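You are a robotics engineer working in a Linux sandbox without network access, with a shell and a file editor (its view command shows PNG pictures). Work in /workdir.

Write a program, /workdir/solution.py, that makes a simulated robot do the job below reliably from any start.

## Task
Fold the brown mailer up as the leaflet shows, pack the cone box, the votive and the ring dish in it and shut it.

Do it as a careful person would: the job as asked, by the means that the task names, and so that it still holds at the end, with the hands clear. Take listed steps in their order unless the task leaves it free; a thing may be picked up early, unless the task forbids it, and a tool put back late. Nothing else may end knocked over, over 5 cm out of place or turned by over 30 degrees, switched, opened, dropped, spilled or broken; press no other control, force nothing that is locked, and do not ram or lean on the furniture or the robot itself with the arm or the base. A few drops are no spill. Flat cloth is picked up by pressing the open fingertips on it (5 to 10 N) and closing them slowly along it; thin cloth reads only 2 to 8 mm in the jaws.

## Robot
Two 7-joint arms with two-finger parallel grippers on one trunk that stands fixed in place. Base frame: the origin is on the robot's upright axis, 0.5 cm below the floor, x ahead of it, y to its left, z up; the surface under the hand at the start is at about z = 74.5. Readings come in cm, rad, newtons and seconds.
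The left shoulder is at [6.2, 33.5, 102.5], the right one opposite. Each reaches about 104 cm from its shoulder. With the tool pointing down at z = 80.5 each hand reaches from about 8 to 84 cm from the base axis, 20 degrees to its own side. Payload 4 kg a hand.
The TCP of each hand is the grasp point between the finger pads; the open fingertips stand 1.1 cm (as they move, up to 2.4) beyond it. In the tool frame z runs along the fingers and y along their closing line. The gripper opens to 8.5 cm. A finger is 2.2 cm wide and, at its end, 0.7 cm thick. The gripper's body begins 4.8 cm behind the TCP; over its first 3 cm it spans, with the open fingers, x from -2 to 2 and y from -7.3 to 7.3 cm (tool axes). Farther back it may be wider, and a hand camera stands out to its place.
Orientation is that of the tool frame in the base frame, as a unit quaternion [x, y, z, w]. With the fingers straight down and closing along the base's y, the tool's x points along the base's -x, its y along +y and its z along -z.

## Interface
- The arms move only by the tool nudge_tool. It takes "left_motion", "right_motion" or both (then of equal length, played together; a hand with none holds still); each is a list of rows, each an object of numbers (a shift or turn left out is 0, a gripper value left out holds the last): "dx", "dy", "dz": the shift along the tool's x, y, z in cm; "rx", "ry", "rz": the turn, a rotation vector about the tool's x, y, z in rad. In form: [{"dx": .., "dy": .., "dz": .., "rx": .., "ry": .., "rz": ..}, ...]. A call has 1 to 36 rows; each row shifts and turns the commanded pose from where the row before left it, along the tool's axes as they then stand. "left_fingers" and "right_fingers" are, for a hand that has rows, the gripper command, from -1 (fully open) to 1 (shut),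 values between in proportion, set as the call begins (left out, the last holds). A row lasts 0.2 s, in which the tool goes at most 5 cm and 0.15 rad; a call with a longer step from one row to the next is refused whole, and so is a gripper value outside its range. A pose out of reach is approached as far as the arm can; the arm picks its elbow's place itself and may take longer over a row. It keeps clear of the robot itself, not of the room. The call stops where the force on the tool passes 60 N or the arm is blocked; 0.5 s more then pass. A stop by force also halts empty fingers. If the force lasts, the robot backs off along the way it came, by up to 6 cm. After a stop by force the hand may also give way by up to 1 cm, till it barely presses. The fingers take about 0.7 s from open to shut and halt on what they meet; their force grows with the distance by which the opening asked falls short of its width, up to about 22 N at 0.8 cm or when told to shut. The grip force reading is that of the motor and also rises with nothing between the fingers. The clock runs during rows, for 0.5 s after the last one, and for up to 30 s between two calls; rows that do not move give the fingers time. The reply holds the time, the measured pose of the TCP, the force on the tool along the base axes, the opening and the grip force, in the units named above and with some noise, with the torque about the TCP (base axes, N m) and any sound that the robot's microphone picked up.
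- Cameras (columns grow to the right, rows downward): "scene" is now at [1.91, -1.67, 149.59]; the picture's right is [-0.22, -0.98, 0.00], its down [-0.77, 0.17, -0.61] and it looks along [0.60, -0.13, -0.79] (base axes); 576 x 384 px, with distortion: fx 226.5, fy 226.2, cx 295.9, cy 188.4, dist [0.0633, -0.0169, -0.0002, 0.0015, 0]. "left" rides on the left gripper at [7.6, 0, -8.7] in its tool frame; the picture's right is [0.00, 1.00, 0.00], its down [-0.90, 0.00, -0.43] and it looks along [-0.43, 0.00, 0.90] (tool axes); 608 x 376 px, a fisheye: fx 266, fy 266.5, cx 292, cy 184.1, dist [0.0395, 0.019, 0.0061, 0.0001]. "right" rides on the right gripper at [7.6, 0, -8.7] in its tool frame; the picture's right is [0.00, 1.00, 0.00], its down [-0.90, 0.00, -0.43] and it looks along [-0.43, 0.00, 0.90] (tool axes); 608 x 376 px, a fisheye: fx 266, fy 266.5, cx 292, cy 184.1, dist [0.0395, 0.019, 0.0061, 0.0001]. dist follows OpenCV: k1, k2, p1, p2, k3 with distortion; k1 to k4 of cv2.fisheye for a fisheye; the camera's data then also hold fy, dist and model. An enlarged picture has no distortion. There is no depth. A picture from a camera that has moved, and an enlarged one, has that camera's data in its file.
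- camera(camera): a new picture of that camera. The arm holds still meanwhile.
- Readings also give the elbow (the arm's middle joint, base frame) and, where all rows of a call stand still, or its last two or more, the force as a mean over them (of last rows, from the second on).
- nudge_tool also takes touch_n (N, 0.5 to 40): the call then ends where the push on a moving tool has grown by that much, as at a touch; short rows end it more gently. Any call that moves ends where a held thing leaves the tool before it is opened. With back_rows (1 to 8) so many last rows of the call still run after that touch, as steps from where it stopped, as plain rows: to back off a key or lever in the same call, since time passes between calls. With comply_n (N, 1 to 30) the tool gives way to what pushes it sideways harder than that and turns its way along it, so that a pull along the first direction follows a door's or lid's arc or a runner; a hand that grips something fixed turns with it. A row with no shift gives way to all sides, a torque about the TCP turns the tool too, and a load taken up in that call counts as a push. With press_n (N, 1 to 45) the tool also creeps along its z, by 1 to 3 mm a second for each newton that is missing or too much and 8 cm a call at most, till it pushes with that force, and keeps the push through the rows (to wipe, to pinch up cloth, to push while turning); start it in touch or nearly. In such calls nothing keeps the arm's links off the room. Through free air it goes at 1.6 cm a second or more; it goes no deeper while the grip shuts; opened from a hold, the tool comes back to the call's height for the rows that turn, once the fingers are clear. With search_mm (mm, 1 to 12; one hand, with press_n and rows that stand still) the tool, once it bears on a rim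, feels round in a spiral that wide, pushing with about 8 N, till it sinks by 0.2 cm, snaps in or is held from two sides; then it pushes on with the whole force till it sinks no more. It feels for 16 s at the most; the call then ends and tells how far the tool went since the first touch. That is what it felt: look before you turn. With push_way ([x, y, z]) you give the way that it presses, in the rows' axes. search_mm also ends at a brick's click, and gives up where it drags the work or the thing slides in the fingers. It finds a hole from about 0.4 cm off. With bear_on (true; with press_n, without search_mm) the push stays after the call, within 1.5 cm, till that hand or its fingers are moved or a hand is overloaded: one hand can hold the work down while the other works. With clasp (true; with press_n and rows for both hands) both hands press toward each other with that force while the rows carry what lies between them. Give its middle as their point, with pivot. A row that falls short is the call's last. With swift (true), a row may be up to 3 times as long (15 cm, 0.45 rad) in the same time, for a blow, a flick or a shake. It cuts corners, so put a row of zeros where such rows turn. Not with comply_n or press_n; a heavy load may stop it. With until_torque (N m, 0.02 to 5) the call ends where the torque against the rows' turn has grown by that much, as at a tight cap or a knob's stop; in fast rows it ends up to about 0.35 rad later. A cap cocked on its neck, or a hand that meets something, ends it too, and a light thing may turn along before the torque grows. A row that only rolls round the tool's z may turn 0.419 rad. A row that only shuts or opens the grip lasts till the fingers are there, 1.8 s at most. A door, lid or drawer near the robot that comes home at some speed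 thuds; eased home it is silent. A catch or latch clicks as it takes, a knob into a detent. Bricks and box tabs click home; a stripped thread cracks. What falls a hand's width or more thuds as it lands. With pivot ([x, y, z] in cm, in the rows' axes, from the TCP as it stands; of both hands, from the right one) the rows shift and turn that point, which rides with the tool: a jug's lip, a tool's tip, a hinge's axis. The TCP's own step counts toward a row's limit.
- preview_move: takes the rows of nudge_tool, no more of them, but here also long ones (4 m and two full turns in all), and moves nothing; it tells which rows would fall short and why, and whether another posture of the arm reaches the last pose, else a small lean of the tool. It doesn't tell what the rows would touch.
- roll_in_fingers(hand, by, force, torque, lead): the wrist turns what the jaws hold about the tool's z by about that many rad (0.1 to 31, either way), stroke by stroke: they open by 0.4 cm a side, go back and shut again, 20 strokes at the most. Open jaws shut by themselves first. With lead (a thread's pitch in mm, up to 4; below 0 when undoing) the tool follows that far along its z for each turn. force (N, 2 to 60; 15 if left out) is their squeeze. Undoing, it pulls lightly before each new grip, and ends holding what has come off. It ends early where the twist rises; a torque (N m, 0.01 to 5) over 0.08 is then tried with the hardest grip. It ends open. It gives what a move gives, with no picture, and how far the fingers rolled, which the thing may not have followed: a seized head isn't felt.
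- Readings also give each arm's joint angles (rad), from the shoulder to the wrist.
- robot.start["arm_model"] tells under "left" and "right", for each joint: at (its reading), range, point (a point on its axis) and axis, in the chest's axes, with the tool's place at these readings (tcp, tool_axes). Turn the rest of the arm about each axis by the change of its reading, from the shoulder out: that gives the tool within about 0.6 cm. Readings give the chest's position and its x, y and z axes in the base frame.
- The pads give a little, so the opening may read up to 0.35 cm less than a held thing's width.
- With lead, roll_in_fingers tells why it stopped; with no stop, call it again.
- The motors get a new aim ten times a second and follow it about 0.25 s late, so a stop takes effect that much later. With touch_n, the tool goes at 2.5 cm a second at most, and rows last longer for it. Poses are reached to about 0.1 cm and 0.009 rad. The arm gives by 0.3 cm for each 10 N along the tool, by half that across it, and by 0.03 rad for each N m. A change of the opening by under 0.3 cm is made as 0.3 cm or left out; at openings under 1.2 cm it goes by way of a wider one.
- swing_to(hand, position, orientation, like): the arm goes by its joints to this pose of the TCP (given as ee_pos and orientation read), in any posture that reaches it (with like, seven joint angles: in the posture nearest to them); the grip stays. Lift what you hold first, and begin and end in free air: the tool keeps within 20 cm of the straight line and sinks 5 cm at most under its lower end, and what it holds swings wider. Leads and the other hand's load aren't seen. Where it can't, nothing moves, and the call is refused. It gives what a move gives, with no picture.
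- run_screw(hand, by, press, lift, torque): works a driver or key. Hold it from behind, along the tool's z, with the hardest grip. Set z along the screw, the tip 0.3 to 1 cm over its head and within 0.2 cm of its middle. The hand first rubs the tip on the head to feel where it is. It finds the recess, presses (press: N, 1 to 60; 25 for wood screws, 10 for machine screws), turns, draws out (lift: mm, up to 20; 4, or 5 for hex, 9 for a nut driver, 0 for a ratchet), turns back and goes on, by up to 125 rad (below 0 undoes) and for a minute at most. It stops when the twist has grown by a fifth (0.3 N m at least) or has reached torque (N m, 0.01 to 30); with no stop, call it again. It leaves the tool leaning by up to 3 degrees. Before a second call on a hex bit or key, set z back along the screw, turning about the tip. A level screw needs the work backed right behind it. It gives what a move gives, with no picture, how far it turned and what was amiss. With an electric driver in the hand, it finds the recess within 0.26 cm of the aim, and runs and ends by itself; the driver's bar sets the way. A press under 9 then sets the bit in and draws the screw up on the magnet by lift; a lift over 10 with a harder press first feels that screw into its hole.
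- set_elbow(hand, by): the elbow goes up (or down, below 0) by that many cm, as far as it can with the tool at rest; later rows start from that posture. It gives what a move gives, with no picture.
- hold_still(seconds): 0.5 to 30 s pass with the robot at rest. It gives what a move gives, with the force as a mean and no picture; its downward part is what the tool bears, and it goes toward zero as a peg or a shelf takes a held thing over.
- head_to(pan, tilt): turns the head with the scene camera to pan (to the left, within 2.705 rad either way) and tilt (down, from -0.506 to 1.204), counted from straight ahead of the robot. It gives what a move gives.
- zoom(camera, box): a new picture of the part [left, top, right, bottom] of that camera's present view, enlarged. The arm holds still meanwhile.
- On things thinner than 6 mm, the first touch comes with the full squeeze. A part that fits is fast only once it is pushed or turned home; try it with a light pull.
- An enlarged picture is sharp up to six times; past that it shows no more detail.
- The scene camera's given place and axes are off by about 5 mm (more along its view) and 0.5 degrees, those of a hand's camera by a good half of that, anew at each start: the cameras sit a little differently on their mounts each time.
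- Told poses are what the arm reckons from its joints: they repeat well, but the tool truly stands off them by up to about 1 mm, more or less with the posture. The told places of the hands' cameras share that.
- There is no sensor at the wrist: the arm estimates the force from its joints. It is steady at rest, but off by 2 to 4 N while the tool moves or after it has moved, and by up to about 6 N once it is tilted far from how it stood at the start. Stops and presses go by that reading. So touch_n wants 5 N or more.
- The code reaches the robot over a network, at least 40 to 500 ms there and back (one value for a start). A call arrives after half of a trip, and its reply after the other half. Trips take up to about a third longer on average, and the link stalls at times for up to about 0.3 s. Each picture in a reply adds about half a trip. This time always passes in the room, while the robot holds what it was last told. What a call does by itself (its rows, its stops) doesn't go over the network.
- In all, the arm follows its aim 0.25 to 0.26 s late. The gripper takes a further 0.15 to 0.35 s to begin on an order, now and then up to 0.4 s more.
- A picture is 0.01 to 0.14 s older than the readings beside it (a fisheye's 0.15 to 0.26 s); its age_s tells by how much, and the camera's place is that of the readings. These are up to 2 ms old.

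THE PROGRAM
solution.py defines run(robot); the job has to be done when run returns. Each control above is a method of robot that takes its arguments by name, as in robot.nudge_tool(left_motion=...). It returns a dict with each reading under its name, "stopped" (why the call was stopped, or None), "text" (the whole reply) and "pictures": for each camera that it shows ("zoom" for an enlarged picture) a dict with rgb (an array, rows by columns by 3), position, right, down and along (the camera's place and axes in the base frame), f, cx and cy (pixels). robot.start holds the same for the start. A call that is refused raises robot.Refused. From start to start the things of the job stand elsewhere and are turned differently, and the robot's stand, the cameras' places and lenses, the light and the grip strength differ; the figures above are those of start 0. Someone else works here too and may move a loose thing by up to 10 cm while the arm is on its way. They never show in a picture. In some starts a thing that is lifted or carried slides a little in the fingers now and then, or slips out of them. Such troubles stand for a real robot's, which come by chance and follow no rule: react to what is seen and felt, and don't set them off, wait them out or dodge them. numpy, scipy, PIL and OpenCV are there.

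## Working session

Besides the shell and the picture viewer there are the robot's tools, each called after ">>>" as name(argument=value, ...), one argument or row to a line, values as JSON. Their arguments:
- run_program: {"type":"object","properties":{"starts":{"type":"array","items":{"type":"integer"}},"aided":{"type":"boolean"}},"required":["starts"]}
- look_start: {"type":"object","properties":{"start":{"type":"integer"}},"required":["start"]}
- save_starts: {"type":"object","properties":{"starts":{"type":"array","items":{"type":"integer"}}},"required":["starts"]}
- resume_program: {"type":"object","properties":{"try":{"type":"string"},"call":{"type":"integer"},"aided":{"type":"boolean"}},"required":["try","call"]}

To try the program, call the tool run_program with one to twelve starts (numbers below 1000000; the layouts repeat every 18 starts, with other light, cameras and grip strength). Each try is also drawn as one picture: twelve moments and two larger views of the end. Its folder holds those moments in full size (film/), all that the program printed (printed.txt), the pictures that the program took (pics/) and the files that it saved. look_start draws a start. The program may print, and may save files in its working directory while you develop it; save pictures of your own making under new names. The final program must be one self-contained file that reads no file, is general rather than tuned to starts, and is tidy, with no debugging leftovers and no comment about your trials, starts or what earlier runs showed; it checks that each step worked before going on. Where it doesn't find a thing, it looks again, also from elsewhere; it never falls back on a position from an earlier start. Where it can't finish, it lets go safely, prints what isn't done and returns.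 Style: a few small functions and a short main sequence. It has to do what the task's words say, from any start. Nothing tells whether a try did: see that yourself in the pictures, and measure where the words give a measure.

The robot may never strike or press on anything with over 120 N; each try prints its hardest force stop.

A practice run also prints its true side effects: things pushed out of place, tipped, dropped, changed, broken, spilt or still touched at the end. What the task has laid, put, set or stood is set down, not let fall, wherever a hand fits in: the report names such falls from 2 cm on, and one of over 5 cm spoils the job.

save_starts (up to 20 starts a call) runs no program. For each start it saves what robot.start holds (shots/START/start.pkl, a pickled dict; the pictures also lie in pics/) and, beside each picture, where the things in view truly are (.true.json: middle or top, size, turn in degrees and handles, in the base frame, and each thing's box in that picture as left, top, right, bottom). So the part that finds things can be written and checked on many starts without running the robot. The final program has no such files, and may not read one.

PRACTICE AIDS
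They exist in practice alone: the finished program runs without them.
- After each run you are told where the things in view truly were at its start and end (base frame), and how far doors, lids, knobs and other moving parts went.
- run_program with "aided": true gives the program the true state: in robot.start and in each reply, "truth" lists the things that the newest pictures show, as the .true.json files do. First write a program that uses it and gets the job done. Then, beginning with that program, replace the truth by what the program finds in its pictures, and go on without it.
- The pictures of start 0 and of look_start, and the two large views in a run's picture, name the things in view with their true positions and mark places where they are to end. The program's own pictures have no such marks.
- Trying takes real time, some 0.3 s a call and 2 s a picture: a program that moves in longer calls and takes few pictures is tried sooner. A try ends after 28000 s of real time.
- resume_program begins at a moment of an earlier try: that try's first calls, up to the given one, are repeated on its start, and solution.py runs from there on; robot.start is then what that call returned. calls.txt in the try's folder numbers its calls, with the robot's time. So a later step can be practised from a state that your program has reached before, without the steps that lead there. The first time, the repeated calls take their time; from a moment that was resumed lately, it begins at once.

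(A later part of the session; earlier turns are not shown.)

>>> run_program(
  starts=[36,37,38,39,42,43,44,46,47,48,50,52],
  aided=true,
)

```text
start 36: the program ran to its end; ended at 1216 s after 535 calls; force stops 0; side effects: none; picture: runs/073_start36/film.png
truly, at the start (base frame, cm): brown mailer middle [46.7, -16.1, 73.9], turned -86.0 degrees; cone box middle [60.7, -36.4, 74.7], turned -120.0 degrees; brown mailer inside top [47.1, -16.1, 74.0], turned -86.0 degrees; votive middle [53.0, 10.9, 74.8], turned -176.0 degrees; ring dish middle [70.8, -34.3, 74.6], turned 152.0 degrees; drain pin middle [52.4, 18.9, 76.5], turned -89.0 degrees; drain pin middle [47.6, 18.8, 76.5], turned -89.0 degrees; drain pin middle [42.8, 18.7, 76.5], turned -89.0 degrees; brown mailer left inner wall middle [45.2, 3.2, 73.9], turned to 0.0 degrees (shut 90.0, open 0.0); pin block middle [47.6, 18.8, 74.8], turned -89.0 degrees; brown mailer left back ear middle [54.8, -3.5, 73.9], turned to 0.0 degrees (shut 90.0, open 0.0); brown mailer left wall top middle [45.5, -0.1, 73.9], turned to 0.0 degrees (shut 90.0, open 0.0); thumb nut middle [62.0, 19.6, 74.6], turned 91.0 degrees; brown mailer left outer wall middle [45.7, -3.5, 73.9], turned to 0.0 degrees (shut 90.0, open 0.0); planter core middle [53.4, 26.4, 75.9], turned 91.0 degrees; brown mailer left lid wing middle [64.2, -4.1, 73.9], turned to 0.0 degrees (shut 90.0, open 0.0)
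truly, at the end (base frame, cm): brown mailer middle [50.6, -6.4, 73.9], turned -81.0 degrees; drain pin middle [52.4, 18.9, 76.5], turned -89.0 degrees; drain pin middle [47.6, 18.8, 76.5], turned -89.0 degrees; brown mailer right wall top middle [52.0, -15.6, 80.0], turned to 84.7 degrees (shut 90.0, open 0.0); brown mailer left wall top middle [49.3, 2.7, 80.0], turned to 90.0 degrees (shut 90.0, open 0.0); brown mailer right lid wing middle [51.4, -14.8, 79.6], turned to 91.6 degrees (shut 90.0, open 0.0); brown mailer left lid wing middle [48.9, 1.8, 79.7], turned to 90.2 degrees (shut 90.0, open 0.0); drain pin middle [42.8, 18.7, 76.5], turned -89.0 degrees; pin block middle [47.6, 18.8, 74.8], turned -89.0 degrees; planter core middle [53.4, 26.4, 75.9], turned 91.0 degrees; brown mailer right outer wall middle [52.1, -15.9, 77.0], turned to 89.6 degrees (shut 90.0, open 0.0); brown mailer left outer wall middle [49.2, 3.1, 77.0], turned to 89.6 degrees (shut 90.0, open 0.0); brown mailer right inner wall middle [52.0, -15.2, 77.0], turned to 94.6 degrees (shut 90.0, open 0.0); thumb nut middle [62.0, 19.6, 74.6], turned 91.0 degrees; planter core middle [45.4, 26.2, 75.9], turned 91.0 degrees; thumb nut middle [61.9, 26.6, 74.6], turned 91.0 degrees
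truly, parts that move: brown mailer left inner wall turns from 90 (shut) to 0 (open) degrees: 0 at the start, 0 to 130.1 on the way, 89.3 at the end; brown mailer left back ear turns from 90 (shut) to 0 (open) degrees: 0 at the start, 0 to 156.7 on the way, 89.5 at the end; brown mailer left wall top turns from 90 (shut) to 0 (open) degrees: 0 at the start, 0 to 91.5 on the way, 90 at the end; brown mailer left outer wall turns from 90 (shut) to 0 (open) degrees: 0 at the start, 0 to 90.5 on the way, 89.6 at the end; brown mailer left lid wing turns from 90 (shut) to 0 (open) degrees: 0 at the start, 0 to 153.7 on the way, 90.2 at the end; brown mailer left front ear turns from 90 (shut) to 0 (open) degrees: -0 at the start, -4.2 to 147.1 on the way, 89.5 at the end; brown mailer right wall top turns from 90 (shut) to 0 (open) degrees: 0 at the start, 0 to 90.3 on the way, 84.7 at the end; brown mailer right inner wall turns from 90 (shut) to 0 (open) degrees: 0 at the start, 0 to 121.9 on the way, 94.6 at the end
The mailer is folded, packed and shut.

start 37: the program ran to its end; ended at 1200 s after 547 calls; force stops 0; side effects: order cones broken; picture: runs/073_start37/film.png
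truly, at the start (base frame, cm): brown mailer middle [36.2, -20.2, 73.2], turned -128.0 degrees; cone box middle [62.1, -47.1, 74.1], turned -87.0 degrees; brown mailer inside top [36.5, -20.5, 73.4], turned -128.0 degrees; votive middle [62.3, -8.5, 74.2], turned -137.0 degrees; ring dish middle [40.0, -49.4, 74.0], turned 12.0 degrees; brown mailer left front ear middle [36.3, -5.2, 73.2], turned to -0.0 degrees (shut 90.0, open 0.0); brown mailer left wall top middle [46.0, -7.5, 73.2], turned to 0.0 degrees (shut 90.0, open 0.0); brown mailer left outer wall middle [43.9, -10.2, 73.2], turned to 0.0 degrees (shut 90.0, open 0.0); brown mailer left inner wall middle [48.0, -4.9, 73.2], turned to 0.0 degrees (shut 90.0, open 0.0); drain pin middle [44.1, 13.1, 75.9], turned -99.0 degrees; brown mailer right lid wing middle [44.2, -39.9, 73.2], turned to 0.0 degrees (shut 90.0, open 0.0); drain pin middle [48.9, 12.4, 75.9], turned -99.0 degrees; brown mailer right back ear middle [36.0, -35.3, 73.2], turned to 0.0 degrees (shut 90.0, open 0.0); brown mailer front wall middle [28.9, -14.6, 73.2], turned to 0.0 degrees (shut 90.0, open 0.0); pin block middle [48.9, 12.4, 74.2], turned -99.0 degrees; drain pin middle [53.6, 11.7, 75.9], turned -99.0 degrees
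truly, at the end (base frame, cm): drain pin middle [48.9, 12.4, 75.9], turned -99.0 degrees; drain pin middle [44.1, 13.1, 75.9], turned -99.0 degrees; drain pin middle [53.6, 11.7, 75.9], turned -99.0 degrees; brown mailer left wall top middle [45.0, -1.7, 79.3], turned to 93.0 degrees (shut 90.0, open 0.0); brown mailer right wall top middle [49.1, -19.8, 79.4], turned to 83.3 degrees (shut 90.0, open 0.0); pin block middle [48.9, 12.4, 74.2], turned -99.0 degrees; planter core middle [48.0, 20.1, 75.3], turned 81.0 degrees; planter core middle [55.9, 18.9, 75.3], turned 81.0 degrees; brown mailer left outer wall middle [44.9, -1.4, 76.3], turned to 89.6 degrees (shut 90.0, open 0.0); brown mailer right outer wall middle [49.2, -20.1, 76.3], turned to 89.6 degrees (shut 90.0, open 0.0); planter core middle [40.1, 21.3, 75.3], turned 81.0 degrees; brown mailer left lid wing middle [45.2, -2.6, 76.9], turned to 92.6 degrees (shut 90.0, open 0.0); brown mailer right lid wing middle [48.9, -18.9, 76.9], turned to 93.4 degrees (shut 90.0, open 0.0); brown mailer right inner wall middle [49.0, -19.5, 76.4], turned to 96.0 degrees (shut 90.0, open 0.0); brown mailer left inner wall middle [45.1, -2.1, 76.3], turned to 86.4 degrees (shut 90.0, open 0.0); thumb nut middle [63.3, 10.7, 74.0], turned 81.0 degrees
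truly, parts that move: brown mailer left front ear turns from 90 (shut) to 0 (open) degrees: -0 at the start, -4.4 to 148.5 on the way, 89.5 at the end; brown mailer left wall top turns from 90 (shut) to 0 (open) degrees: 0 at the start, 0 to 94.3 on the way, 93 at the end; brown mailer left outer wall turns from 90 (shut) to 0 (open) degrees: 0 at the start, 0 to 90.4 on the way, 89.6 at the end; brown mailer left inner wall turns from 90 (shut) to 0 (open) degrees: 0 at the start, 0 to 108.6 on the way, 86.4 at the end; brown mailer right lid wing turns from 90 (shut) to 0 (open) degrees: 0 at the start, 0 to 159.6 on the way, 93.4 at the end; brown mailer right back ear turns from 90 (shut) to 0 (open) degrees: 0 at the start, 0 to 157.3 on the way, 89.5 at the end; brown mailer front wall turns from 90 (shut) to 0 (open) degrees: 0 at the start, 0 to 136.8 on the way, 89.3 at the end; brown mailer left back ear turns from 90 (shut) to 0 (open) degrees: 0 at the start, 0 to 155.1 on the way, 89.5 at the end
The mailer is folded, packed and shut.

start 38: the program ran to its end; ended at 982 s after 401 calls; force stops 0; side effects: none; picture: runs/073_start38/film.png
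truly, at the start (base frame, cm): brown mailer middle [39.8, -21.0, 73.8], turned -97.0 degrees; cone box middle [55.8, -46.1, 74.6], turned 127.0 degrees; brown mailer inside top [40.2, -21.1, 73.9], turned -97.0 degrees; votive middle [68.1, 9.2, 74.7], turned 174.0 degrees; ring dish middle [70.2, -41.7, 74.5], turned -87.0 degrees; brown mailer left inner wall middle [42.0, -1.8, 73.8], turned to 0.0 degrees (shut 90.0, open 0.0); brown mailer left wall top middle [41.7, -5.1, 73.8], turned to 0.0 degrees (shut 90.0, open 0.0); drain pin middle [43.6, 15.3, 76.4], turned -88.0 degrees; brown mailer left outer wall middle [41.3, -8.5, 73.8], turned to 0.0 degrees (shut 90.0, open 0.0); brown mailer left front ear middle [32.2, -8.1, 73.8], turned to -0.0 degrees (shut 90.0, open 0.0); brown mailer right front ear middle [29.4, -31.9, 73.8], turned to -0.0 degrees (shut 90.0, open 0.0); drain pin middle [48.4, 15.5, 76.4], turned -88.0 degrees; brown mailer right wall top middle [38.0, -37.0, 73.8], turned to 0.0 degrees (shut 90.0, open 0.0); brown mailer right inner wall middle [37.6, -40.3, 73.8], turned to 0.0 degrees (shut 90.0, open 0.0); brown mailer right outer wall middle [38.4, -33.6, 73.8], turned to 0.0 degrees (shut 90.0, open 0.0); pin block middle [48.4, 15.5, 74.7], turned -88.0 degrees
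truly, at the end (base frame, cm): brown mailer middle [54.4, -4.0, 73.8], turned -83.0 degrees; cone box middle [55.8, -46.1, 74.6], turned 127.0 degrees; brown mailer inside top [54.8, -4.0, 73.9], turned -83.0 degrees; votive middle [68.1, 9.2, 74.7], turned 174.0 degrees; ring dish middle [70.2, -41.7, 74.5], turned -87.0 degrees; brown mailer tuck flap middle [61.8, -3.1, 94.5], turned to 0.0 degrees (shut 90.0, open 0.0); brown mailer right lid wing middle [62.7, -13.8, 86.0], turned to 0.0 degrees (shut 90.0, open 0.0); brown mailer left lid wing middle [59.9, 7.5, 86.0], turned to 0.0 degrees (shut 90.0, open 0.0); brown mailer lid middle [61.3, -3.2, 85.9], turned to 0.1 degrees (shut 90.0, open 0.0); brown mailer right wall top middle [55.6, -13.2, 79.9], turned to 86.6 degrees (shut 90.0, open 0.0); brown mailer left front ear middle [49.8, 4.8, 76.8], turned to 87.0 degrees (shut 90.0, open 0.0); brown mailer right front ear middle [52.1, -13.7, 76.8], turned to 89.5 degrees (shut 90.0, open 0.0); brown mailer right inner wall middle [55.5, -12.9, 76.9], turned to 92.7 degrees (shut 90.0, open 0.0); brown mailer right outer wall middle [55.6, -13.6, 76.9], turned to 89.5 degrees (shut 90.0, open 0.0); brown mailer left back ear middle [56.8, 6.3, 76.9], turned to 75.0 degrees (shut 90.0, open 0.0); brown mailer front wall middle [48.2, -4.8, 76.8], turned to 88.6 degrees (shut 90.0, open 0.0)
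truly, parts that move: brown mailer left inner wall turns from 90 (shut) to 0 (open) degrees: 0 at the start, 0 to 49.4 on the way, 24.3 at the end; brown mailer left wall top turns from 90 (shut) to 0 (open) degrees: 0 at the start, 0 to 13.8 on the way, 1.1 at the end; brown mailer left outer wall turns from 90 (shut) to 0 (open) degrees: 0 at the start, 0 to 87 on the way, 10.9 at the end; brown mailer left front ear turns from 90 (shut) to 0 (open) degrees: -0 at the start, -3 to 149.3 on the way, 87 at the end; brown mailer right front ear turns from 90 (shut) to 0 (open) degrees: -0 at the start, -3 to 148.5 on the way, 89.5 at the end; brown mailer right wall top turns from 90 (shut) to 0 (open) degrees: 0 at the start, 0 to 94.2 on the way, 86.6 at the end; brown mailer right inner wall turns from 90 (shut) to 0 (open) degrees: 0 at the start, 0 to 121.3 on the way, 92.7 at the end; brown mailer right outer wall turns from 90 (shut) to 0 (open) degrees: 0 at the start, -0.2 to 90.5 on the way, 89.5 at the end
Not done: folding the mailer, packing the goods, shutting the lid (the left side's tabs did not click home).

start 39: the program ran to its end; ended at 1253 s after 538 calls; force stops 0; side effects: none; picture: runs/073_start39/film.png
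truly, at the start (base frame, cm): brown mailer middle [47.5, -6.5, 73.7], turned -77.0 degrees; cone box middle [65.1, -30.7, 74.5], turned -91.0 degrees; brown mailer inside top [47.9, -6.4, 73.8], turned -77.0 degrees; votive middle [73.3, 18.2, 74.6], turned 12.0 degrees; ring dish middle [73.1, -26.3, 74.4], turned 15.0 degrees; drain pin middle [53.0, 26.3, 76.3], turned -85.0 degrees; drain pin middle [48.3, 25.8, 76.3], turned -85.0 degrees; drain pin middle [43.5, 25.4, 76.3], turned -85.0 degrees; pin block middle [48.3, 25.8, 74.6], turned -85.0 degrees; brown mailer left inner wall middle [43.3, 12.4, 73.7], turned to 0.0 degrees (shut 90.0, open 0.0); brown mailer right inner wall middle [51.7, -25.4, 73.7], turned to 0.0 degrees (shut 90.0, open 0.0); brown mailer left back ear middle [53.8, 7.2, 73.7], turned to 0.0 degrees (shut 90.0, open 0.0); brown mailer left wall top middle [44.0, 9.2, 73.7], turned to 0.0 degrees (shut 90.0, open 0.0); brown mailer left outer wall middle [44.8, 5.9, 73.7], turned to 0.0 degrees (shut 90.0, open 0.0); brown mailer right wall top middle [51.0, -22.1, 73.7], turned to 0.0 degrees (shut 90.0, open 0.0); planter core middle [53.6, 33.8, 75.7], turned 95.0 degrees
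truly, at the end (base frame, cm): brown mailer left wall top middle [49.5, 4.3, 79.8], turned to 92.9 degrees (shut 90.0, open 0.0); brown mailer right wall top middle [51.9, -14.1, 79.8], turned to 89.5 degrees (shut 90.0, open 0.0); drain pin middle [53.0, 26.3, 76.3], turned -85.0 degrees; drain pin middle [48.3, 25.8, 76.3], turned -85.0 degrees; drain pin middle [43.5, 25.4, 76.3], turned -85.0 degrees; brown mailer left outer wall middle [49.5, 4.7, 76.8], turned to 89.6 degrees (shut 90.0, open 0.0); brown mailer left lid wing middle [49.6, 3.5, 77.3], turned to 91.5 degrees (shut 90.0, open 0.0); pin block middle [48.3, 25.8, 74.6], turned -85.0 degrees; brown mailer right outer wall middle [51.9, -14.4, 76.8], turned to 89.5 degrees (shut 90.0, open 0.0); brown mailer left inner wall middle [49.6, 4.0, 76.7], turned to 86.4 degrees (shut 90.0, open 0.0); brown mailer right lid wing middle [51.7, -13.1, 77.3], turned to 93.4 degrees (shut 90.0, open 0.0); brown mailer right inner wall middle [51.8, -13.7, 76.8], turned to 89.8 degrees (shut 90.0, open 0.0); thumb nut middle [62.7, 27.6, 74.4], turned 95.0 degrees; planter core middle [53.6, 33.8, 75.7], turned 95.0 degrees; planter core middle [45.6, 33.2, 75.7], turned 95.0 degrees; brown mailer lid middle [50.7, -4.9, 79.6], turned to 90.6 degrees (shut 90.0, open 0.0)
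truly, parts that move: brown mailer left inner wall turns from 90 (shut) to 0 (open) degrees: 0 at the start, 0 to 110.3 on the way, 86.4 at the end; brown mailer right inner wall turns from 90 (shut) to 0 (open) degrees: 0 at the start, 0 to 118.1 on the way, 89.8 at the end; brown mailer left back ear turns from 90 (shut) to 0 (open) degrees: 0 at the start, 0 to 156.8 on the way, 89.5 at the end; brown mailer left wall top turns from 90 (shut) to 0 (open) degrees: 0 at the start, 0 to 99.1 on the way, 92.9 at the end; brown mailer left outer wall turns from 90 (shut) to 0 (open) degrees: 0 at the start, 0 to 90.4 on the way, 89.6 at the end; brown mailer right wall top turns from 90 (shut) to 0 (open) degrees: 0 at the start, 0 to 94.9 on the way, 89.5 at the end; brown mailer left front ear turns from 90 (shut) to 0 (open) degrees: -0 at the start, -5 to 150.6 on the way, 89.5 at the end; brown mailer right outer wall turns from 90 (shut) to 0 (open) degrees: 0 at the start, -0.3 to 90.4 on the way, 89.5 at the end
The mailer is folded, packed and shut.

start 42: the program ran to its end; ended at 890 s after 380 calls; force stops 0; side effects: none; picture: runs/073_start42/film.png
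truly, at the start (base frame, cm): brown mailer middle [39.6, -19.4, 75.1], turned -88.0 degrees; cone box middle [50.7, -41.0, 76.0], turned 99.0 degrees; brown mailer inside top [40.0, -19.4, 75.3], turned -88.0 degrees; votive middle [56.5, 5.1, 76.1], turned 164.0 degrees; ring dish middle [59.7, -38.9, 75.9], turned 136.0 degrees; brown mailer right front ear middle [31.0, -31.7, 75.1], turned to -0.0 degrees (shut 90.0, open 0.0); brown mailer left wall top middle [39.1, -3.4, 75.1], turned to 0.0 degrees (shut 90.0, open 0.0); brown mailer left outer wall middle [39.2, -6.8, 75.1], turned to 0.0 degrees (shut 90.0, open 0.0); brown mailer right outer wall middle [40.1, -32.0, 75.1], turned to 0.0 degrees (shut 90.0, open 0.0); brown mailer left inner wall middle [38.9, 0.0, 75.1], turned to 0.0 degrees (shut 90.0, open 0.0); brown mailer right wall top middle [40.2, -35.4, 75.1], turned to 0.0 degrees (shut 90.0, open 0.0); brown mailer left front ear middle [30.1, -7.7, 75.1], turned to -0.0 degrees (shut 90.0, open 0.0); brown mailer right inner wall middle [40.3, -38.7, 75.1], turned to 0.0 degrees (shut 90.0, open 0.0); brown mailer left back ear middle [48.3, -7.1, 75.1], turned to 0.0 degrees (shut 90.0, open 0.0); brown mailer front wall middle [30.5, -19.7, 75.1], turned to 0.0 degrees (shut 90.0, open 0.0); brown mailer right back ear middle [49.1, -31.1, 75.1], turned to 0.0 degrees (shut 90.0, open 0.0)
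truly, at the end (base frame, cm): brown mailer middle [53.0, -15.0, 75.1], turned -85.0 degrees; cone box middle [60.8, -38.8, 76.0], turned 57.0 degrees; brown mailer inside top [53.4, -15.0, 75.3], turned -85.0 degrees; votive middle [56.5, 5.1, 76.1], turned 164.0 degrees; ring dish middle [65.7, -40.0, 75.9], turned 117.0 degrees; brown mailer tuck flap middle [59.2, -14.5, 95.9], turned to -0.0 degrees (shut 90.0, open 0.0); brown mailer right lid wing middle [60.1, -25.2, 87.3], turned to 0.0 degrees (shut 90.0, open 0.0); brown mailer left lid wing middle [58.3, -3.8, 87.3], turned to 0.0 degrees (shut 90.0, open 0.0); brown mailer lid middle [59.2, -14.5, 87.2], turned to 0.6 degrees (shut 90.0, open 0.0); brown mailer right wall top middle [53.8, -24.2, 81.2], turned to 88.5 degrees (shut 90.0, open 0.0); brown mailer left wall top middle [52.2, -5.8, 81.2], turned to 92.7 degrees (shut 90.0, open 0.0); brown mailer right inner wall middle [53.7, -23.9, 78.2], turned to 90.8 degrees (shut 90.0, open 0.0); brown mailer right front ear middle [50.3, -24.5, 78.1], turned to 89.5 degrees (shut 90.0, open 0.0); brown mailer right outer wall middle [53.8, -24.6, 78.2], turned to 89.5 degrees (shut 90.0, open 0.0); brown mailer left inner wall middle [52.3, -6.1, 78.2], turned to 86.6 degrees (shut 90.0, open 0.0); brown mailer left front ear middle [48.8, -6.1, 78.1], turned to 89.5 degrees (shut 90.0, open 0.0)
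truly, parts that move: brown mailer right front ear turns from 90 (shut) to 0 (open) degrees: -0 at the start, -4.4 to 146.9 on the way, 89.5 at the end; brown mailer left wall top turns from 90 (shut) to 0 (open) degrees: 0 at the start, -0.3 to 95.5 on the way, 92.7 at the end; brown mailer left outer wall turns from 90 (shut) to 0 (open) degrees: 0 at the start, 0 to 90.4 on the way, 89.6 at the end; brown mailer right outer wall turns from 90 (shut) to 0 (open) degrees: 0 at the start, -0.4 to 90.4 on the way, 89.5 at the end; brown mailer left inner wall turns from 90 (shut) to 0 (open) degrees: 0 at the start, 0 to 108.4 on the way, 86.6 at the end; brown mailer right wall top turns from 90 (shut) to 0 (open) degrees: 0 at the start, 0 to 94 on the way, 88.5 at the end; brown mailer left front ear turns from 90 (shut) to 0 (open) degrees: -0 at the start, -4.4 to 149.5 on the way, 89.5 at the end; brown mailer right inner wall turns from 90 (shut) to 0 (open) degrees: 0 at the start, 0 to 120 on the way, 90.8 at the end
Not done: folding the mailer, packing the goods, shutting the lid (the left side's tabs did not click home).

start 43: the program ran to its end; ended at 900 s after 393 calls; force stops 0; side effects: none; picture: runs/073_start43/film.png
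truly, at the start (base frame, cm): brown mailer middle [47.3, -18.9, 73.7], turned -95.0 degrees; cone box middle [54.2, -47.5, 74.5], turned 7.0 degrees; brown mailer inside top [47.7, -19.0, 73.8], turned -95.0 degrees; votive middle [71.0, 9.0, 74.6], turned -123.0 degrees; ring dish middle [65.0, -42.0, 74.4], turned -172.0 degrees; brown mailer right inner wall middle [45.8, -38.2, 73.7], turned to 0.0 degrees (shut 90.0, open 0.0); brown mailer right front ear middle [37.3, -30.2, 73.7], turned to -0.0 degrees (shut 90.0, open 0.0); brown mailer right wall top middle [46.1, -34.9, 73.7], turned to 0.0 degrees (shut 90.0, open 0.0); brown mailer right outer wall middle [46.3, -31.5, 73.7], turned to 0.0 degrees (shut 90.0, open 0.0); brown mailer left inner wall middle [48.8, 0.4, 73.7], turned to 0.0 degrees (shut 90.0, open 0.0); brown mailer left wall top middle [48.6, -2.9, 73.7], turned to 0.0 degrees (shut 90.0, open 0.0); brown mailer left back ear middle [57.3, -7.7, 73.7], turned to 0.0 degrees (shut 90.0, open 0.0); brown mailer left outer wall middle [48.3, -6.3, 73.7], turned to 0.0 degrees (shut 90.0, open 0.0); drain pin middle [53.1, 17.5, 76.3], turned -92.0 degrees; drain pin middle [57.9, 17.3, 76.3], turned -92.0 degrees; drain pin middle [48.3, 17.7, 76.3], turned -92.0 degrees
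truly, at the end (base frame, cm): brown mailer middle [54.0, -2.9, 73.7], turned -84.0 degrees; cone box middle [54.2, -47.5, 74.5], turned 7.0 degrees; brown mailer inside top [54.4, -2.9, 73.8], turned -84.0 degrees; votive middle [71.0, 9.0, 74.6], turned -123.0 degrees; ring dish middle [65.0, -42.0, 74.4], turned -172.0 degrees; brown mailer tuck flap middle [60.3, -2.3, 94.5], turned to 0.0 degrees (shut 90.0, open 0.0); brown mailer left lid wing middle [59.1, 8.3, 85.9], turned to 0.0 degrees (shut 90.0, open 0.0); brown mailer right lid wing middle [61.3, -13.0, 85.9], turned to 0.0 degrees (shut 90.0, open 0.0); brown mailer lid middle [60.2, -2.3, 85.8], turned to 0.0 degrees (shut 90.0, open 0.0); brown mailer right wall top middle [54.9, -12.2, 79.9], turned to 82.3 degrees (shut 90.0, open 0.0); brown mailer left wall top middle [53.1, 6.3, 79.8], turned to 92.9 degrees (shut 90.0, open 0.0); brown mailer right inner wall middle [54.9, -11.8, 76.9], turned to 97.0 degrees (shut 90.0, open 0.0); brown mailer left inner wall middle [53.1, 5.9, 76.8], turned to 86.4 degrees (shut 90.0, open 0.0); brown mailer left outer wall middle [53.0, 6.6, 76.8], turned to 89.6 degrees (shut 90.0, open 0.0); brown mailer left front ear middle [49.7, 5.9, 76.6], turned to 89.5 degrees (shut 90.0, open 0.0); brown mailer right outer wall middle [55.0, -12.5, 76.8], turned to 89.6 degrees (shut 90.0, open 0.0)
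truly, parts that move: brown mailer right inner wall turns from 90 (shut) to 0 (open) degrees: 0 at the start, 0 to 120.9 on the way, 97 at the end; brown mailer right front ear turns from 90 (shut) to 0 (open) degrees: -0 at the start, -3.2 to 147.2 on the way, 89.5 at the end; brown mailer right wall top turns from 90 (shut) to 0 (open) degrees: 0 at the start, 0 to 89.9 on the way, 82.3 at the end; brown mailer right outer wall turns from 90 (shut) to 0 (open) degrees: 0 at the start, 0 to 90.5 on the way, 89.6 at the end; brown mailer left inner wall turns from 90 (shut) to 0 (open) degrees: 0 at the start, 0 to 110.1 on the way, 86.4 at the end; brown mailer left wall top turns from 90 (shut) to 0 (open) degrees: 0 at the start, 0 to 98.6 on the way, 92.9 at the end; brown mailer left back ear turns from 90 (shut) to 0 (open) degrees: 0 at the start, 0 to 156.6 on the way, 89.5 at the end; brown mailer left outer wall turns from 90 (shut) to 0 (open) degrees: 0 at the start, 0 to 90.5 on the way, 89.6 at the end
Not done: folding the mailer, packing the goods, shutting the lid (the left side's tabs did not click home).

start 44: the program ran to its end; ended at 809 s after 349 calls; force stops 0; side effects: none; picture: runs/073_start44/film.png
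truly, at the start (base frame, cm): brown mailer middle [33.3, -9.2, 73.2], turned -106.0 degrees; cone box middle [54.7, -34.8, 74.1], turned -14.0 degrees; brown mailer inside top [33.7, -9.3, 73.4], turned -106.0 degrees; votive middle [56.6, 5.5, 74.2], turned -136.0 degrees; ring dish middle [45.1, -40.0, 74.0], turned -51.0 degrees; brown mailer left outer wall middle [36.9, 3.0, 73.2], turned to 0.0 degrees (shut 90.0, open 0.0); brown mailer left wall top middle [37.8, 6.2, 73.2], turned to 0.0 degrees (shut 90.0, open 0.0); brown mailer left inner wall middle [38.8, 9.4, 73.2], turned to 0.0 degrees (shut 90.0, open 0.0); brown mailer left back ear middle [45.4, -0.3, 73.2], turned to 0.0 degrees (shut 90.0, open 0.0); brown mailer left front ear middle [28.0, 4.9, 73.2], turned to -0.0 degrees (shut 90.0, open 0.0); drain pin middle [38.7, 21.3, 75.9], turned -90.0 degrees; drain pin middle [33.9, 21.3, 75.9], turned -90.0 degrees; drain pin middle [43.5, 21.3, 75.9], turned -90.0 degrees; brown mailer right inner wall middle [27.8, -27.7, 73.2], turned to 0.0 degrees (shut 90.0, open 0.0); brown mailer back wall middle [42.1, -11.8, 73.2], turned to -0.0 degrees (shut 90.0, open 0.0); brown mailer right back ear middle [38.6, -23.2, 73.2], turned to 0.0 degrees (shut 90.0, open 0.0)
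truly, at the end (base frame, cm): brown mailer middle [47.9, -10.9, 73.2], turned -93.0 degrees; cone box middle [55.7, -35.0, 74.1], turned -16.0 degrees; brown mailer inside top [48.3, -10.9, 73.4], turned -93.0 degrees; votive middle [56.6, 5.5, 74.2], turned -136.0 degrees; ring dish middle [45.1, -40.0, 74.0], turned -51.0 degrees; brown mailer tuck flap middle [54.6, -11.2, 94.0], turned to 0.0 degrees (shut 90.0, open 0.0); brown mailer left lid wing middle [54.9, -0.5, 85.4], turned to 0.0 degrees (shut 90.0, open 0.0); brown mailer lid middle [54.4, -11.2, 85.3], turned to 0.1 degrees (shut 90.0, open 0.0); brown mailer right lid wing middle [53.9, -21.9, 85.4], turned to 0.0 degrees (shut 90.0, open 0.0); brown mailer left inner wall middle [48.6, 4.8, 80.6], turned to 22.3 degrees (shut 90.0, open 0.0); brown mailer right wall top middle [47.5, -20.2, 79.3], turned to 93.5 degrees (shut 90.0, open 0.0); brown mailer left wall top middle [48.6, 3.3, 77.6], turned to 0.9 degrees (shut 90.0, open 0.0); brown mailer left back ear middle [51.8, -1.9, 76.2], turned to 90.8 degrees (shut 90.0, open 0.0); brown mailer left front ear middle [44.9, -1.4, 76.2], turned to 86.6 degrees (shut 90.0, open 0.0); brown mailer left outer wall middle [48.5, 0.9, 75.3], turned to 43.1 degrees (shut 90.0, open 0.0); brown mailer right outer wall middle [47.5, -20.5, 76.3], turned to 89.6 degrees (shut 90.0, open 0.0)
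truly, parts that move: brown mailer left outer wall turns from 90 (shut) to 0 (open) degrees: 0 at the start, 0 to 87.8 on the way, 43.1 at the end; brown mailer left wall top turns from 90 (shut) to 0 (open) degrees: 0 at the start, 0 to 13.9 on the way, 0.9 at the end; brown mailer left inner wall turns from 90 (shut) to 0 (open) degrees: 0 at the start, 0 to 47.1 on the way, 22.3 at the end; brown mailer left back ear turns from 90 (shut) to 0 (open) degrees: 0 at the start, 0 to 155.1 on the way, 90.8 at the end; brown mailer left front ear turns from 90 (shut) to 0 (open) degrees: -0 at the start, -4.6 to 149.1 on the way, 86.6 at the end; brown mailer right inner wall turns from 90 (shut) to 0 (open) degrees: 0 at the start, 0 to 120.2 on the way, 85.8 at the end; brown mailer back wall turns from 90 (shut) to 0 (open) degrees: -0 at the start, -0 to 89.2 on the way, 88.5 at the end; brown mailer right back ear turns from 90 (shut) to 0 (open) degrees: 0 at the start, 0 to 158.2 on the way, 89.5 at the end
Not done: folding the mailer, packing the goods, shutting the lid (the right side's tabs did not click home).

start 46: the program ran to its end; ended at 798 s after 279 calls; force stops 0; side effects: none; picture: runs/073_start46/film.png
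truly, at the start (base frame, cm): brown mailer middle [55.3, 20.2, 74.1], turned -71.0 degrees; cone box middle [76.7, 5.9, 75.0], turned 61.0 degrees; brown mailer inside top [55.7, 20.3, 74.3], turned -71.0 degrees; votive middle [57.6, 50.2, 75.1], turned -74.0 degrees; ring dish middle [89.3, 14.1, 74.9], turned 92.0 degrees; brown mailer right inner wall middle [61.5, 1.8, 74.1], turned to 0.0 degrees (shut 90.0, open 0.0); brown mailer right front ear middle [50.5, 5.9, 74.1], turned to -0.0 degrees (shut 90.0, open 0.0); brown mailer right wall top middle [60.4, 5.0, 74.1], turned to 0.0 degrees (shut 90.0, open 0.0); brown mailer right outer wall middle [59.3, 8.2, 74.1], turned to 0.0 degrees (shut 90.0, open 0.0); drain pin middle [37.7, 47.4, 76.8], turned -58.0 degrees; drain pin middle [41.7, 49.9, 76.8], turned -58.0 degrees; brown mailer left inner wall middle [49.2, 38.5, 74.1], turned to 0.0 degrees (shut 90.0, open 0.0); drain pin middle [45.8, 52.5, 76.8], turned -58.0 degrees; brown mailer left wall top middle [50.2, 35.4, 74.1], turned to 0.0 degrees (shut 90.0, open 0.0); pin block middle [41.7, 49.9, 75.1], turned -58.0 degrees; brown mailer left outer wall middle [51.3, 32.2, 74.1], turned to 0.0 degrees (shut 90.0, open 0.0)
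truly, at the end (base frame, cm): brown mailer middle [58.9, 14.3, 77.0], turned -68.0 degrees; cone box middle [75.9, -2.0, 75.0], turned 63.0 degrees; votive middle [57.6, 50.2, 75.1], turned -74.0 degrees; ring dish middle [89.3, 14.1, 74.9], turned 92.0 degrees; brown mailer right inner wall middle [66.3, 6.2, 84.2], turned to 57.8 degrees (shut 90.0, open 0.0); brown mailer right front ear middle [60.1, 4.7, 82.7], turned to 87.5 degrees (shut 90.0, open 0.0); brown mailer left front ear middle [53.1, 22.0, 82.7], turned to 87.4 degrees (shut 90.0, open 0.0); brown mailer front wall middle [54.1, 12.3, 83.0], turned to 66.3 degrees (shut 90.0, open 0.0); brown mailer left inner wall middle [55.9, 30.5, 83.2], turned to 24.3 degrees (shut 90.0, open 0.0); brown mailer right outer wall middle [64.2, 4.6, 79.4], turned to 62.3 degrees (shut 90.0, open 0.0); brown mailer left wall top middle [55.2, 28.5, 80.6], turned to 0.8 degrees (shut 90.0, open 0.0); brown mailer left outer wall middle [55.2, 25.7, 78.8], turned to 39.4 degrees (shut 90.0, open 0.0); brown mailer left back ear middle [63.1, 25.9, 76.9], turned to 91.1 degrees (shut 90.0, open 0.0); brown mailer right back ear middle [70.0, 8.9, 76.9], turned to 92.1 degrees (shut 90.0, open 0.0); brown mailer back wall middle [66.7, 17.5, 74.1], turned to 28.5 degrees (shut 90.0, open 0.0); brown mailer left lid wing middle [71.1, 30.8, 74.1], turned to 0.1 degrees (shut 90.0, open 0.0)
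truly, parts that move: brown mailer right inner wall turns from 90 (shut) to 0 (open) degrees: 0 at the start, 0 to 101 on the way, 57.8 at the end; brown mailer right front ear turns from 90 (shut) to 0 (open) degrees: -0 at the start, -1.9 to 149 on the way, 87.5 at the end; brown mailer right wall top turns from 90 (shut) to 0 (open) degrees: 0 at the start, 0 to 37.1 on the way, 17.6 at the end; brown mailer right outer wall turns from 90 (shut) to 0 (open) degrees: 0 at the start, -0.1 to 108.9 on the way, 62.3 at the end; brown mailer left inner wall turns from 90 (shut) to 0 (open) degrees: 0 at the start, 0 to 49.4 on the way, 24.3 at the end; brown mailer left wall top turns from 90 (shut) to 0 (open) degrees: 0 at the start, 0 to 12.5 on the way, 0.8 at the end; brown mailer left outer wall turns from 90 (shut) to 0 (open) degrees: 0 at the start, 0 to 85.1 on the way, 39.4 at the end; brown mailer left back ear turns from 90 (shut) to 0 (open) degrees: 0 at the start, 0 to 155.5 on the way, 91.1 at the end
Not done: folding the mailer, packing the goods, shutting the lid (the right side's tabs did not click home).

start 47: the program ran to its end; ended at 1306 s after 528 calls; force stops 0; side effects: none; picture: runs/073_start47/film.png
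truly, at the start (base frame, cm): brown mailer middle [43.4, -7.4, 73.8], turned -67.0 degrees; cone box middle [65.3, -31.1, 74.6], turned -107.0 degrees; brown mailer inside top [43.8, -7.2, 73.9], turned -67.0 degrees; votive middle [56.4, 24.3, 74.7], turned 99.0 degrees; ring dish middle [76.2, -14.6, 74.5], turned 99.0 degrees; brown mailer left lid wing middle [56.2, 9.6, 73.8], turned to 0.0 degrees (shut 90.0, open 0.0); brown mailer left back ear middle [47.1, 7.2, 73.8], turned to 0.0 degrees (shut 90.0, open 0.0); brown mailer lid middle [60.2, -0.3, 73.8], turned to -0.0 degrees (shut 90.0, open 0.0); brown mailer back wall middle [51.9, -3.8, 73.8], turned to -0.0 degrees (shut 90.0, open 0.0); brown mailer left outer wall middle [38.5, 4.3, 73.8], turned to 0.0 degrees (shut 90.0, open 0.0); brown mailer tuck flap middle [68.2, 3.0, 73.8], turned to -0.0 degrees (shut 90.0, open 0.0); brown mailer left wall top middle [37.2, 7.4, 73.8], turned to 0.0 degrees (shut 90.0, open 0.0); brown mailer left inner wall middle [35.9, 10.5, 73.8], turned to 0.0 degrees (shut 90.0, open 0.0); drain pin middle [49.9, 31.4, 76.4], turned -77.0 degrees; drain pin middle [45.2, 30.4, 76.4], turned -77.0 degrees; brown mailer right inner wall middle [50.9, -25.2, 73.8], turned to 0.0 degrees (shut 90.0, open 0.0)
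truly, at the end (base frame, cm): brown mailer middle [50.1, -5.2, 73.8], turned -75.0 degrees; brown mailer right wall top middle [52.4, -14.2, 79.9], turned to 84.8 degrees (shut 90.0, open 0.0); brown mailer right lid wing middle [51.7, -13.5, 80.3], turned to 91.1 degrees (shut 90.0, open 0.0); brown mailer left wall top middle [47.7, 3.8, 79.9], turned to 93.5 degrees (shut 90.0, open 0.0); brown mailer right outer wall middle [52.5, -14.5, 76.8], turned to 89.6 degrees (shut 90.0, open 0.0); brown mailer left lid wing middle [47.5, 2.7, 80.3], turned to 94.0 degrees (shut 90.0, open 0.0); brown mailer right inner wall middle [52.3, -13.8, 76.9], turned to 94.5 degrees (shut 90.0, open 0.0); brown mailer lid middle [50.6, -5.1, 82.3], turned to 65.1 degrees (shut 90.0, open 0.0); brown mailer left outer wall middle [47.6, 4.1, 76.8], turned to 89.6 degrees (shut 90.0, open 0.0); brown mailer tuck flap middle [44.8, -6.6, 82.0], turned to 103.3 degrees (shut 90.0, open 0.0); drain pin middle [45.2, 30.4, 76.4], turned -77.0 degrees; drain pin middle [49.9, 31.4, 76.4], turned -77.0 degrees; drain pin middle [40.5, 29.3, 76.4], turned -77.0 degrees; pin block middle [45.2, 30.4, 74.7], turned -77.0 degrees; brown mailer back wall middle [56.0, -3.7, 76.8], turned to 91.2 degrees (shut 90.0, open 0.0); brown mailer front wall middle [44.1, -6.8, 76.8], turned to 89.3 degrees (shut 90.0, open 0.0)
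truly, parts that move: brown mailer left lid wing turns from 90 (shut) to 0 (open) degrees: 0 at the start, 0 to 160.2 on the way, 94 at the end; brown mailer left back ear turns from 90 (shut) to 0 (open) degrees: 0 at the start, 0 to 155.4 on the way, 89.5 at the end; brown mailer lid turns from 90 (shut) to 0 (open) degrees: -0 at the start, -4.9 to 91 on the way, 65.1 at the end; brown mailer back wall turns from 90 (shut) to 0 (open) degrees: -0 at the start, -0 to 91.3 on the way, 91.2 at the end; brown mailer left outer wall turns from 90 (shut) to 0 (open) degrees: 0 at the start, 0 to 90.4 on the way, 89.6 at the end; brown mailer tuck flap turns from 90 (shut) to 0 (open) degrees: -0 at the start, -0 to 159.2 on the way, 103.3 at the end; brown mailer left wall top turns from 90 (shut) to 0 (open) degrees: 0 at the start, 0 to 97.8 on the way, 93.5 at the end; brown mailer left inner wall turns from 90 (shut) to 0 (open) degrees: 0 at the start, 0 to 106.4 on the way, 85.8 at the end
The mailer is folded, packed and shut.

start 48: the program ran to its end; ended at 831 s after 339 calls; force stops 1, the hardest at 65 N; side effects: none; picture: runs/073_start48/film.png
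truly, at the start (base frame, cm): brown mailer middle [56.0, 1.7, 73.5], turned -73.0 degrees; cone box middle [81.6, -19.0, 74.3], turned 134.0 degrees; brown mailer inside top [56.4, 1.8, 73.6], turned -73.0 degrees; votive middle [70.2, 28.9, 74.4], turned 32.0 degrees; ring dish middle [56.6, -31.7, 74.2], turned -4.0 degrees; brown mailer right front ear middle [50.8, -12.4, 73.5], turned to -0.0 degrees (shut 90.0, open 0.0); drain pin middle [45.5, 30.9, 76.1], turned -76.0 degrees; drain pin middle [50.2, 32.1, 76.1], turned -76.0 degrees; brown mailer left inner wall middle [50.5, 20.2, 73.5], turned to 0.0 degrees (shut 90.0, open 0.0); drain pin middle [54.8, 33.3, 76.1], turned -76.0 degrees; brown mailer right inner wall middle [61.5, -16.9, 73.5], turned to 0.0 degrees (shut 90.0, open 0.0); brown mailer right wall top middle [60.6, -13.7, 73.5], turned to 0.0 degrees (shut 90.0, open 0.0); brown mailer left wall top middle [51.5, 17.0, 73.5], turned to 0.0 degrees (shut 90.0, open 0.0); brown mailer right outer wall middle [59.6, -10.5, 73.5], turned to 0.0 degrees (shut 90.0, open 0.0); pin block middle [50.2, 32.1, 74.4], turned -76.0 degrees; brown mailer left outer wall middle [52.4, 13.8, 73.5], turned to 0.0 degrees (shut 90.0, open 0.0)
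truly, at the end (base frame, cm): brown mailer middle [53.9, -2.8, 73.5], turned -88.0 degrees; cone box middle [81.6, -19.0, 74.3], turned 134.0 degrees; brown mailer inside top [54.3, -2.8, 73.6], turned -88.0 degrees; votive middle [70.2, 28.9, 74.4], turned 32.0 degrees; ring dish middle [56.6, -31.7, 74.2], turned -4.0 degrees; brown mailer tuck flap middle [61.3, -2.5, 94.2], turned to -1.2 degrees (shut 90.0, open 0.0); brown mailer left lid wing middle [60.3, 8.1, 85.7], turned to 0.0 degrees (shut 90.0, open 0.0); brown mailer right lid wing middle [61.1, -13.3, 85.7], turned to 0.0 degrees (shut 90.0, open 0.0); brown mailer lid middle [60.7, -2.6, 85.6], turned to -0.5 degrees (shut 90.0, open 0.0); brown mailer left inner wall middle [53.4, 8.2, 80.7], turned to 5.5 degrees (shut 90.0, open 0.0); brown mailer right wall top middle [54.2, -12.1, 79.6], turned to 88.4 degrees (shut 90.0, open 0.0); brown mailer left wall top middle [53.3, 10.5, 78.4], turned to 80.5 degrees (shut 90.0, open 0.0); brown mailer left front ear middle [50.0, 6.4, 76.5], turned to 86.5 degrees (shut 90.0, open 0.0); brown mailer right inner wall middle [54.2, -11.7, 76.6], turned to 90.9 degrees (shut 90.0, open 0.0); brown mailer right outer wall middle [54.2, -12.4, 76.6], turned to 89.5 degrees (shut 90.0, open 0.0); brown mailer left back ear middle [57.1, 6.5, 76.6], turned to 91.1 degrees (shut 90.0, open 0.0)
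truly, parts that move: brown mailer right front ear turns from 90 (shut) to 0 (open) degrees: -0 at the start, -3.3 to 150.4 on the way, 89.5 at the end; brown mailer left inner wall turns from 90 (shut) to 0 (open) degrees: 0 at the start, -27.1 to 88.2 on the way, 5.5 at the end; brown mailer right inner wall turns from 90 (shut) to 0 (open) degrees: 0 at the start, 0 to 119.8 on the way, 90.9 at the end; brown mailer right wall top turns from 90 (shut) to 0 (open) degrees: 0 at the start, 0 to 93.6 on the way, 88.4 at the end; brown mailer left wall top turns from 90 (shut) to 0 (open) degrees: 0 at the start, 0 to 135.1 on the way, 80.5 at the end; brown mailer right outer wall turns from 90 (shut) to 0 (open) degrees: 0 at the start, 0 to 90.5 on the way, 89.5 at the end; brown mailer left outer wall turns from 90 (shut) to 0 (open) degrees: 0 at the start, 0 to 90.5 on the way, 48.7 at the end; brown mailer left front ear turns from 90 (shut) to 0 (open) degrees: -0 at the start, -3.3 to 148.9 on the way, 86.5 at the end
Not done: folding the mailer, packing the goods, shutting the lid (the left hand was stopped: stopped in row 3 (left hand): the force on the tool passed its limit at 65 N (the readings are from after the stop); the commanded pose is now the measured one).

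start 50: the program ran to its end; ended at 521 s after 207 calls; force stops 0; side effects: none; picture: runs/073_start50/film.png
truly, at the start (base frame, cm): brown mailer middle [51.0, -18.6, 74.6], turned -125.0 degrees; cone box middle [48.5, -44.4, 75.4], turned -47.0 degrees; brown mailer inside top [51.3, -18.8, 74.7], turned -125.0 degrees; votive middle [74.3, -0.1, 75.5], turned 149.0 degrees; ring dish middle [58.8, -47.3, 75.3], turned 133.0 degrees; brown mailer right lid wing middle [59.7, -38.0, 74.6], turned to 0.0 degrees (shut 90.0, open 0.0); brown mailer right back ear middle [51.4, -33.6, 74.6], turned to 0.0 degrees (shut 90.0, open 0.0); brown mailer right inner wall middle [39.8, -34.4, 74.6], turned to 0.0 degrees (shut 90.0, open 0.0); brown mailer front wall middle [43.5, -13.3, 74.6], turned to 0.0 degrees (shut 90.0, open 0.0); brown mailer left front ear middle [50.6, -3.6, 74.6], turned to -0.0 degrees (shut 90.0, open 0.0); brown mailer right wall top middle [41.7, -31.7, 74.6], turned to 0.0 degrees (shut 90.0, open 0.0); brown mailer right outer wall middle [43.6, -28.9, 74.6], turned to 0.0 degrees (shut 90.0, open 0.0); brown mailer lid middle [65.9, -29.2, 74.6], turned to -0.0 degrees (shut 90.0, open 0.0); brown mailer back wall middle [58.5, -23.9, 74.6], turned to -0.0 degrees (shut 90.0, open 0.0); brown mailer tuck flap middle [72.9, -34.2, 74.6], turned to -0.0 degrees (shut 90.0, open 0.0); brown mailer right front ear middle [36.6, -23.1, 74.6], turned to -0.0 degrees (shut 90.0, open 0.0)
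truly, at the end (base frame, cm): brown mailer middle [53.7, -19.9, 78.6], turned -128.0 degrees; cone box middle [48.5, -44.4, 75.4], turned -47.0 degrees; brown mailer inside top [54.0, -20.2, 78.5], turned -128.0 degrees; votive middle [78.0, -7.6, 75.5], turned 150.0 degrees; ring dish middle [58.8, -47.3, 75.3], turned 133.0 degrees; brown mailer front wall middle [51.2, -17.9, 85.2], turned to 78.3 degrees (shut 90.0, open 0.0); brown mailer right front ear middle [43.8, -27.4, 85.2], turned to -1.0 degrees (shut 90.0, open 0.0); brown mailer left front ear middle [58.8, -11.9, 83.8], turned to 86.8 degrees (shut 90.0, open 0.0); brown mailer right outer wall middle [46.0, -30.0, 78.7], turned to 0.5 degrees (shut 90.0, open 0.0); brown mailer left inner wall middle [67.1, -10.3, 84.1], turned to 26.8 degrees (shut 90.0, open 0.0); brown mailer left outer wall middle [62.0, -11.3, 80.1], turned to 40.8 degrees (shut 90.0, open 0.0); brown mailer right wall top middle [43.9, -32.6, 78.7], turned to -0.0 degrees (shut 90.0, open 0.0); brown mailer left wall top middle [64.7, -10.1, 81.8], turned to 1.0 degrees (shut 90.0, open 0.0); brown mailer right inner wall middle [41.9, -35.3, 78.7], turned to -0.0 degrees (shut 90.0, open 0.0); brown mailer right back ear middle [54.0, -32.0, 77.4], turned to 88.5 degrees (shut 90.0, open 0.0); brown mailer left back ear middle [65.3, -17.4, 77.3], turned to 92.8 degrees (shut 90.0, open 0.0)
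truly, parts that move: brown mailer right lid wing turns from 90 (shut) to 0 (open) degrees: 0 at the start, 0 to 0 on the way, 0 at the end; brown mailer right back ear turns from 90 (shut) to 0 (open) degrees: 0 at the start, 0 to 155.6 on the way, 88.5 at the end; brown mailer right inner wall turns from 90 (shut) to 0 (open) degrees: 0 at the start, 0 to 0 on the way, -0 at the end; brown mailer front wall turns from 90 (shut) to 0 (open) degrees: 0 at the start, 0 to 138.3 on the way, 78.3 at the end; brown mailer left front ear turns from 90 (shut) to 0 (open) degrees: -0 at the start, -7.3 to 149.3 on the way, 86.8 at the end; brown mailer right wall top turns from 90 (shut) to 0 (open) degrees: 0 at the start, 0 to 0 on the way, -0 at the end; brown mailer right outer wall turns from 90 (shut) to 0 (open) degrees: 0 at the start, 0 to 0.6 on the way, 0.5 at the end; brown mailer lid turns from 90 (shut) to 0 (open) degrees: -0 at the start, -0.1 to -0 on the way, -0.1 at the end
Not done: folding the mailer, packing the goods, shutting the lid (the left arm has no room for its next move).

start 52: the program ran to its end; ended at 1433 s after 569 calls; force stops 0; side effects: none; picture: runs/073_start52/film.png
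truly, at the start (base frame, cm): brown mailer middle [38.3, -24.8, 73.9], turned -62.0 degrees; cone box middle [35.9, -49.8, 74.8], turned 48.0 degrees; brown mailer inside top [38.7, -24.6, 74.1], turned -62.0 degrees; votive middle [50.6, 2.6, 74.9], turned 135.0 degrees; ring dish middle [62.2, -43.0, 74.7], turned 171.0 degrees; brown mailer right front ear middle [35.9, -39.6, 73.9], turned to -0.0 degrees (shut 90.0, open 0.0); brown mailer right inner wall middle [47.4, -41.9, 73.9], turned to 0.0 degrees (shut 90.0, open 0.0); brown mailer right wall top middle [45.8, -38.9, 73.9], turned to 0.0 degrees (shut 90.0, open 0.0); brown mailer right outer wall middle [44.2, -35.9, 73.9], turned to 0.0 degrees (shut 90.0, open 0.0); brown mailer right back ear middle [51.9, -31.1, 73.9], turned to 0.0 degrees (shut 90.0, open 0.0); brown mailer front wall middle [30.2, -29.0, 73.9], turned to 0.0 degrees (shut 90.0, open 0.0); brown mailer left lid wing middle [49.5, -6.7, 73.9], turned to 0.0 degrees (shut 90.0, open 0.0); brown mailer left back ear middle [40.7, -9.9, 73.9], turned to 0.0 degrees (shut 90.0, open 0.0); brown mailer lid middle [54.4, -16.2, 73.9], turned to -0.0 degrees (shut 90.0, open 0.0); brown mailer back wall middle [46.5, -20.4, 73.9], turned to -0.0 degrees (shut 90.0, open 0.0); brown mailer left outer wall middle [32.4, -13.6, 73.9], turned to 0.0 degrees (shut 90.0, open 0.0)
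truly, at the end (base frame, cm): drain pin middle [49.8, 11.7, 76.6], turned -93.0 degrees; brown mailer right wall top middle [52.5, -22.3, 80.0], turned to 87.5 degrees (shut 90.0, open 0.0); brown mailer left wall top middle [49.2, -4.1, 80.0], turned to 92.9 degrees (shut 90.0, open 0.0); drain pin middle [45.0, 11.9, 76.6], turned -93.0 degrees; planter core middle [51.4, 19.1, 76.0], turned 87.0 degrees; thumb nut middle [59.5, 11.7, 74.7], turned 87.0 degrees; pin block middle [45.0, 11.9, 74.9], turned -93.0 degrees; drain pin middle [40.2, 12.2, 76.6], turned -93.0 degrees; brown mailer right outer wall middle [52.5, -22.7, 77.0], turned to 89.6 degrees (shut 90.0, open 0.0); brown mailer left outer wall middle [49.2, -3.7, 77.0], turned to 89.6 degrees (shut 90.0, open 0.0); brown mailer right lid wing middle [52.3, -21.4, 77.6], turned to 92.2 degrees (shut 90.0, open 0.0); brown mailer left lid wing middle [49.4, -5.1, 77.6], turned to 95.4 degrees (shut 90.0, open 0.0); brown mailer right inner wall middle [52.4, -22.0, 77.0], turned to 91.8 degrees (shut 90.0, open 0.0); brown mailer left inner wall middle [49.3, -4.5, 77.0], turned to 86.4 degrees (shut 90.0, open 0.0); planter core middle [43.4, 19.5, 76.0], turned 87.0 degrees; thumb nut middle [59.9, 18.7, 74.7], turned 87.0 degrees
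truly, parts that move: brown mailer right front ear turns from 90 (shut) to 0 (open) degrees: -0 at the start, -4.3 to 148.8 on the way, 89.5 at the end; brown mailer right inner wall turns from 90 (shut) to 0 (open) degrees: 0 at the start, 0 to 119.8 on the way, 91.8 at the end; brown mailer right wall top turns from 90 (shut) to 0 (open) degrees: 0 at the start, 0 to 92.5 on the way, 87.5 at the end; brown mailer right outer wall turns from 90 (shut) to 0 (open) degrees: 0 at the start, -0.1 to 90.5 on the way, 89.6 at the end; brown mailer right back ear turns from 90 (shut) to 0 (open) degrees: 0 at the start, 0 to 157.4 on the way, 89.5 at the end; brown mailer front wall turns from 90 (shut) to 0 (open) degrees: 0 at the start, 0 to 136.8 on the way, 89.3 at the end; brown mailer left lid wing turns from 90 (shut) to 0 (open) degrees: 0 at the start, 0 to 162.4 on the way, 95.4 at the end; brown mailer left back ear turns from 90 (shut) to 0 (open) degrees: 0 at the start, 0 to 155.7 on the way, 89.5 at the end
The mailer is folded, packed and shut.
```

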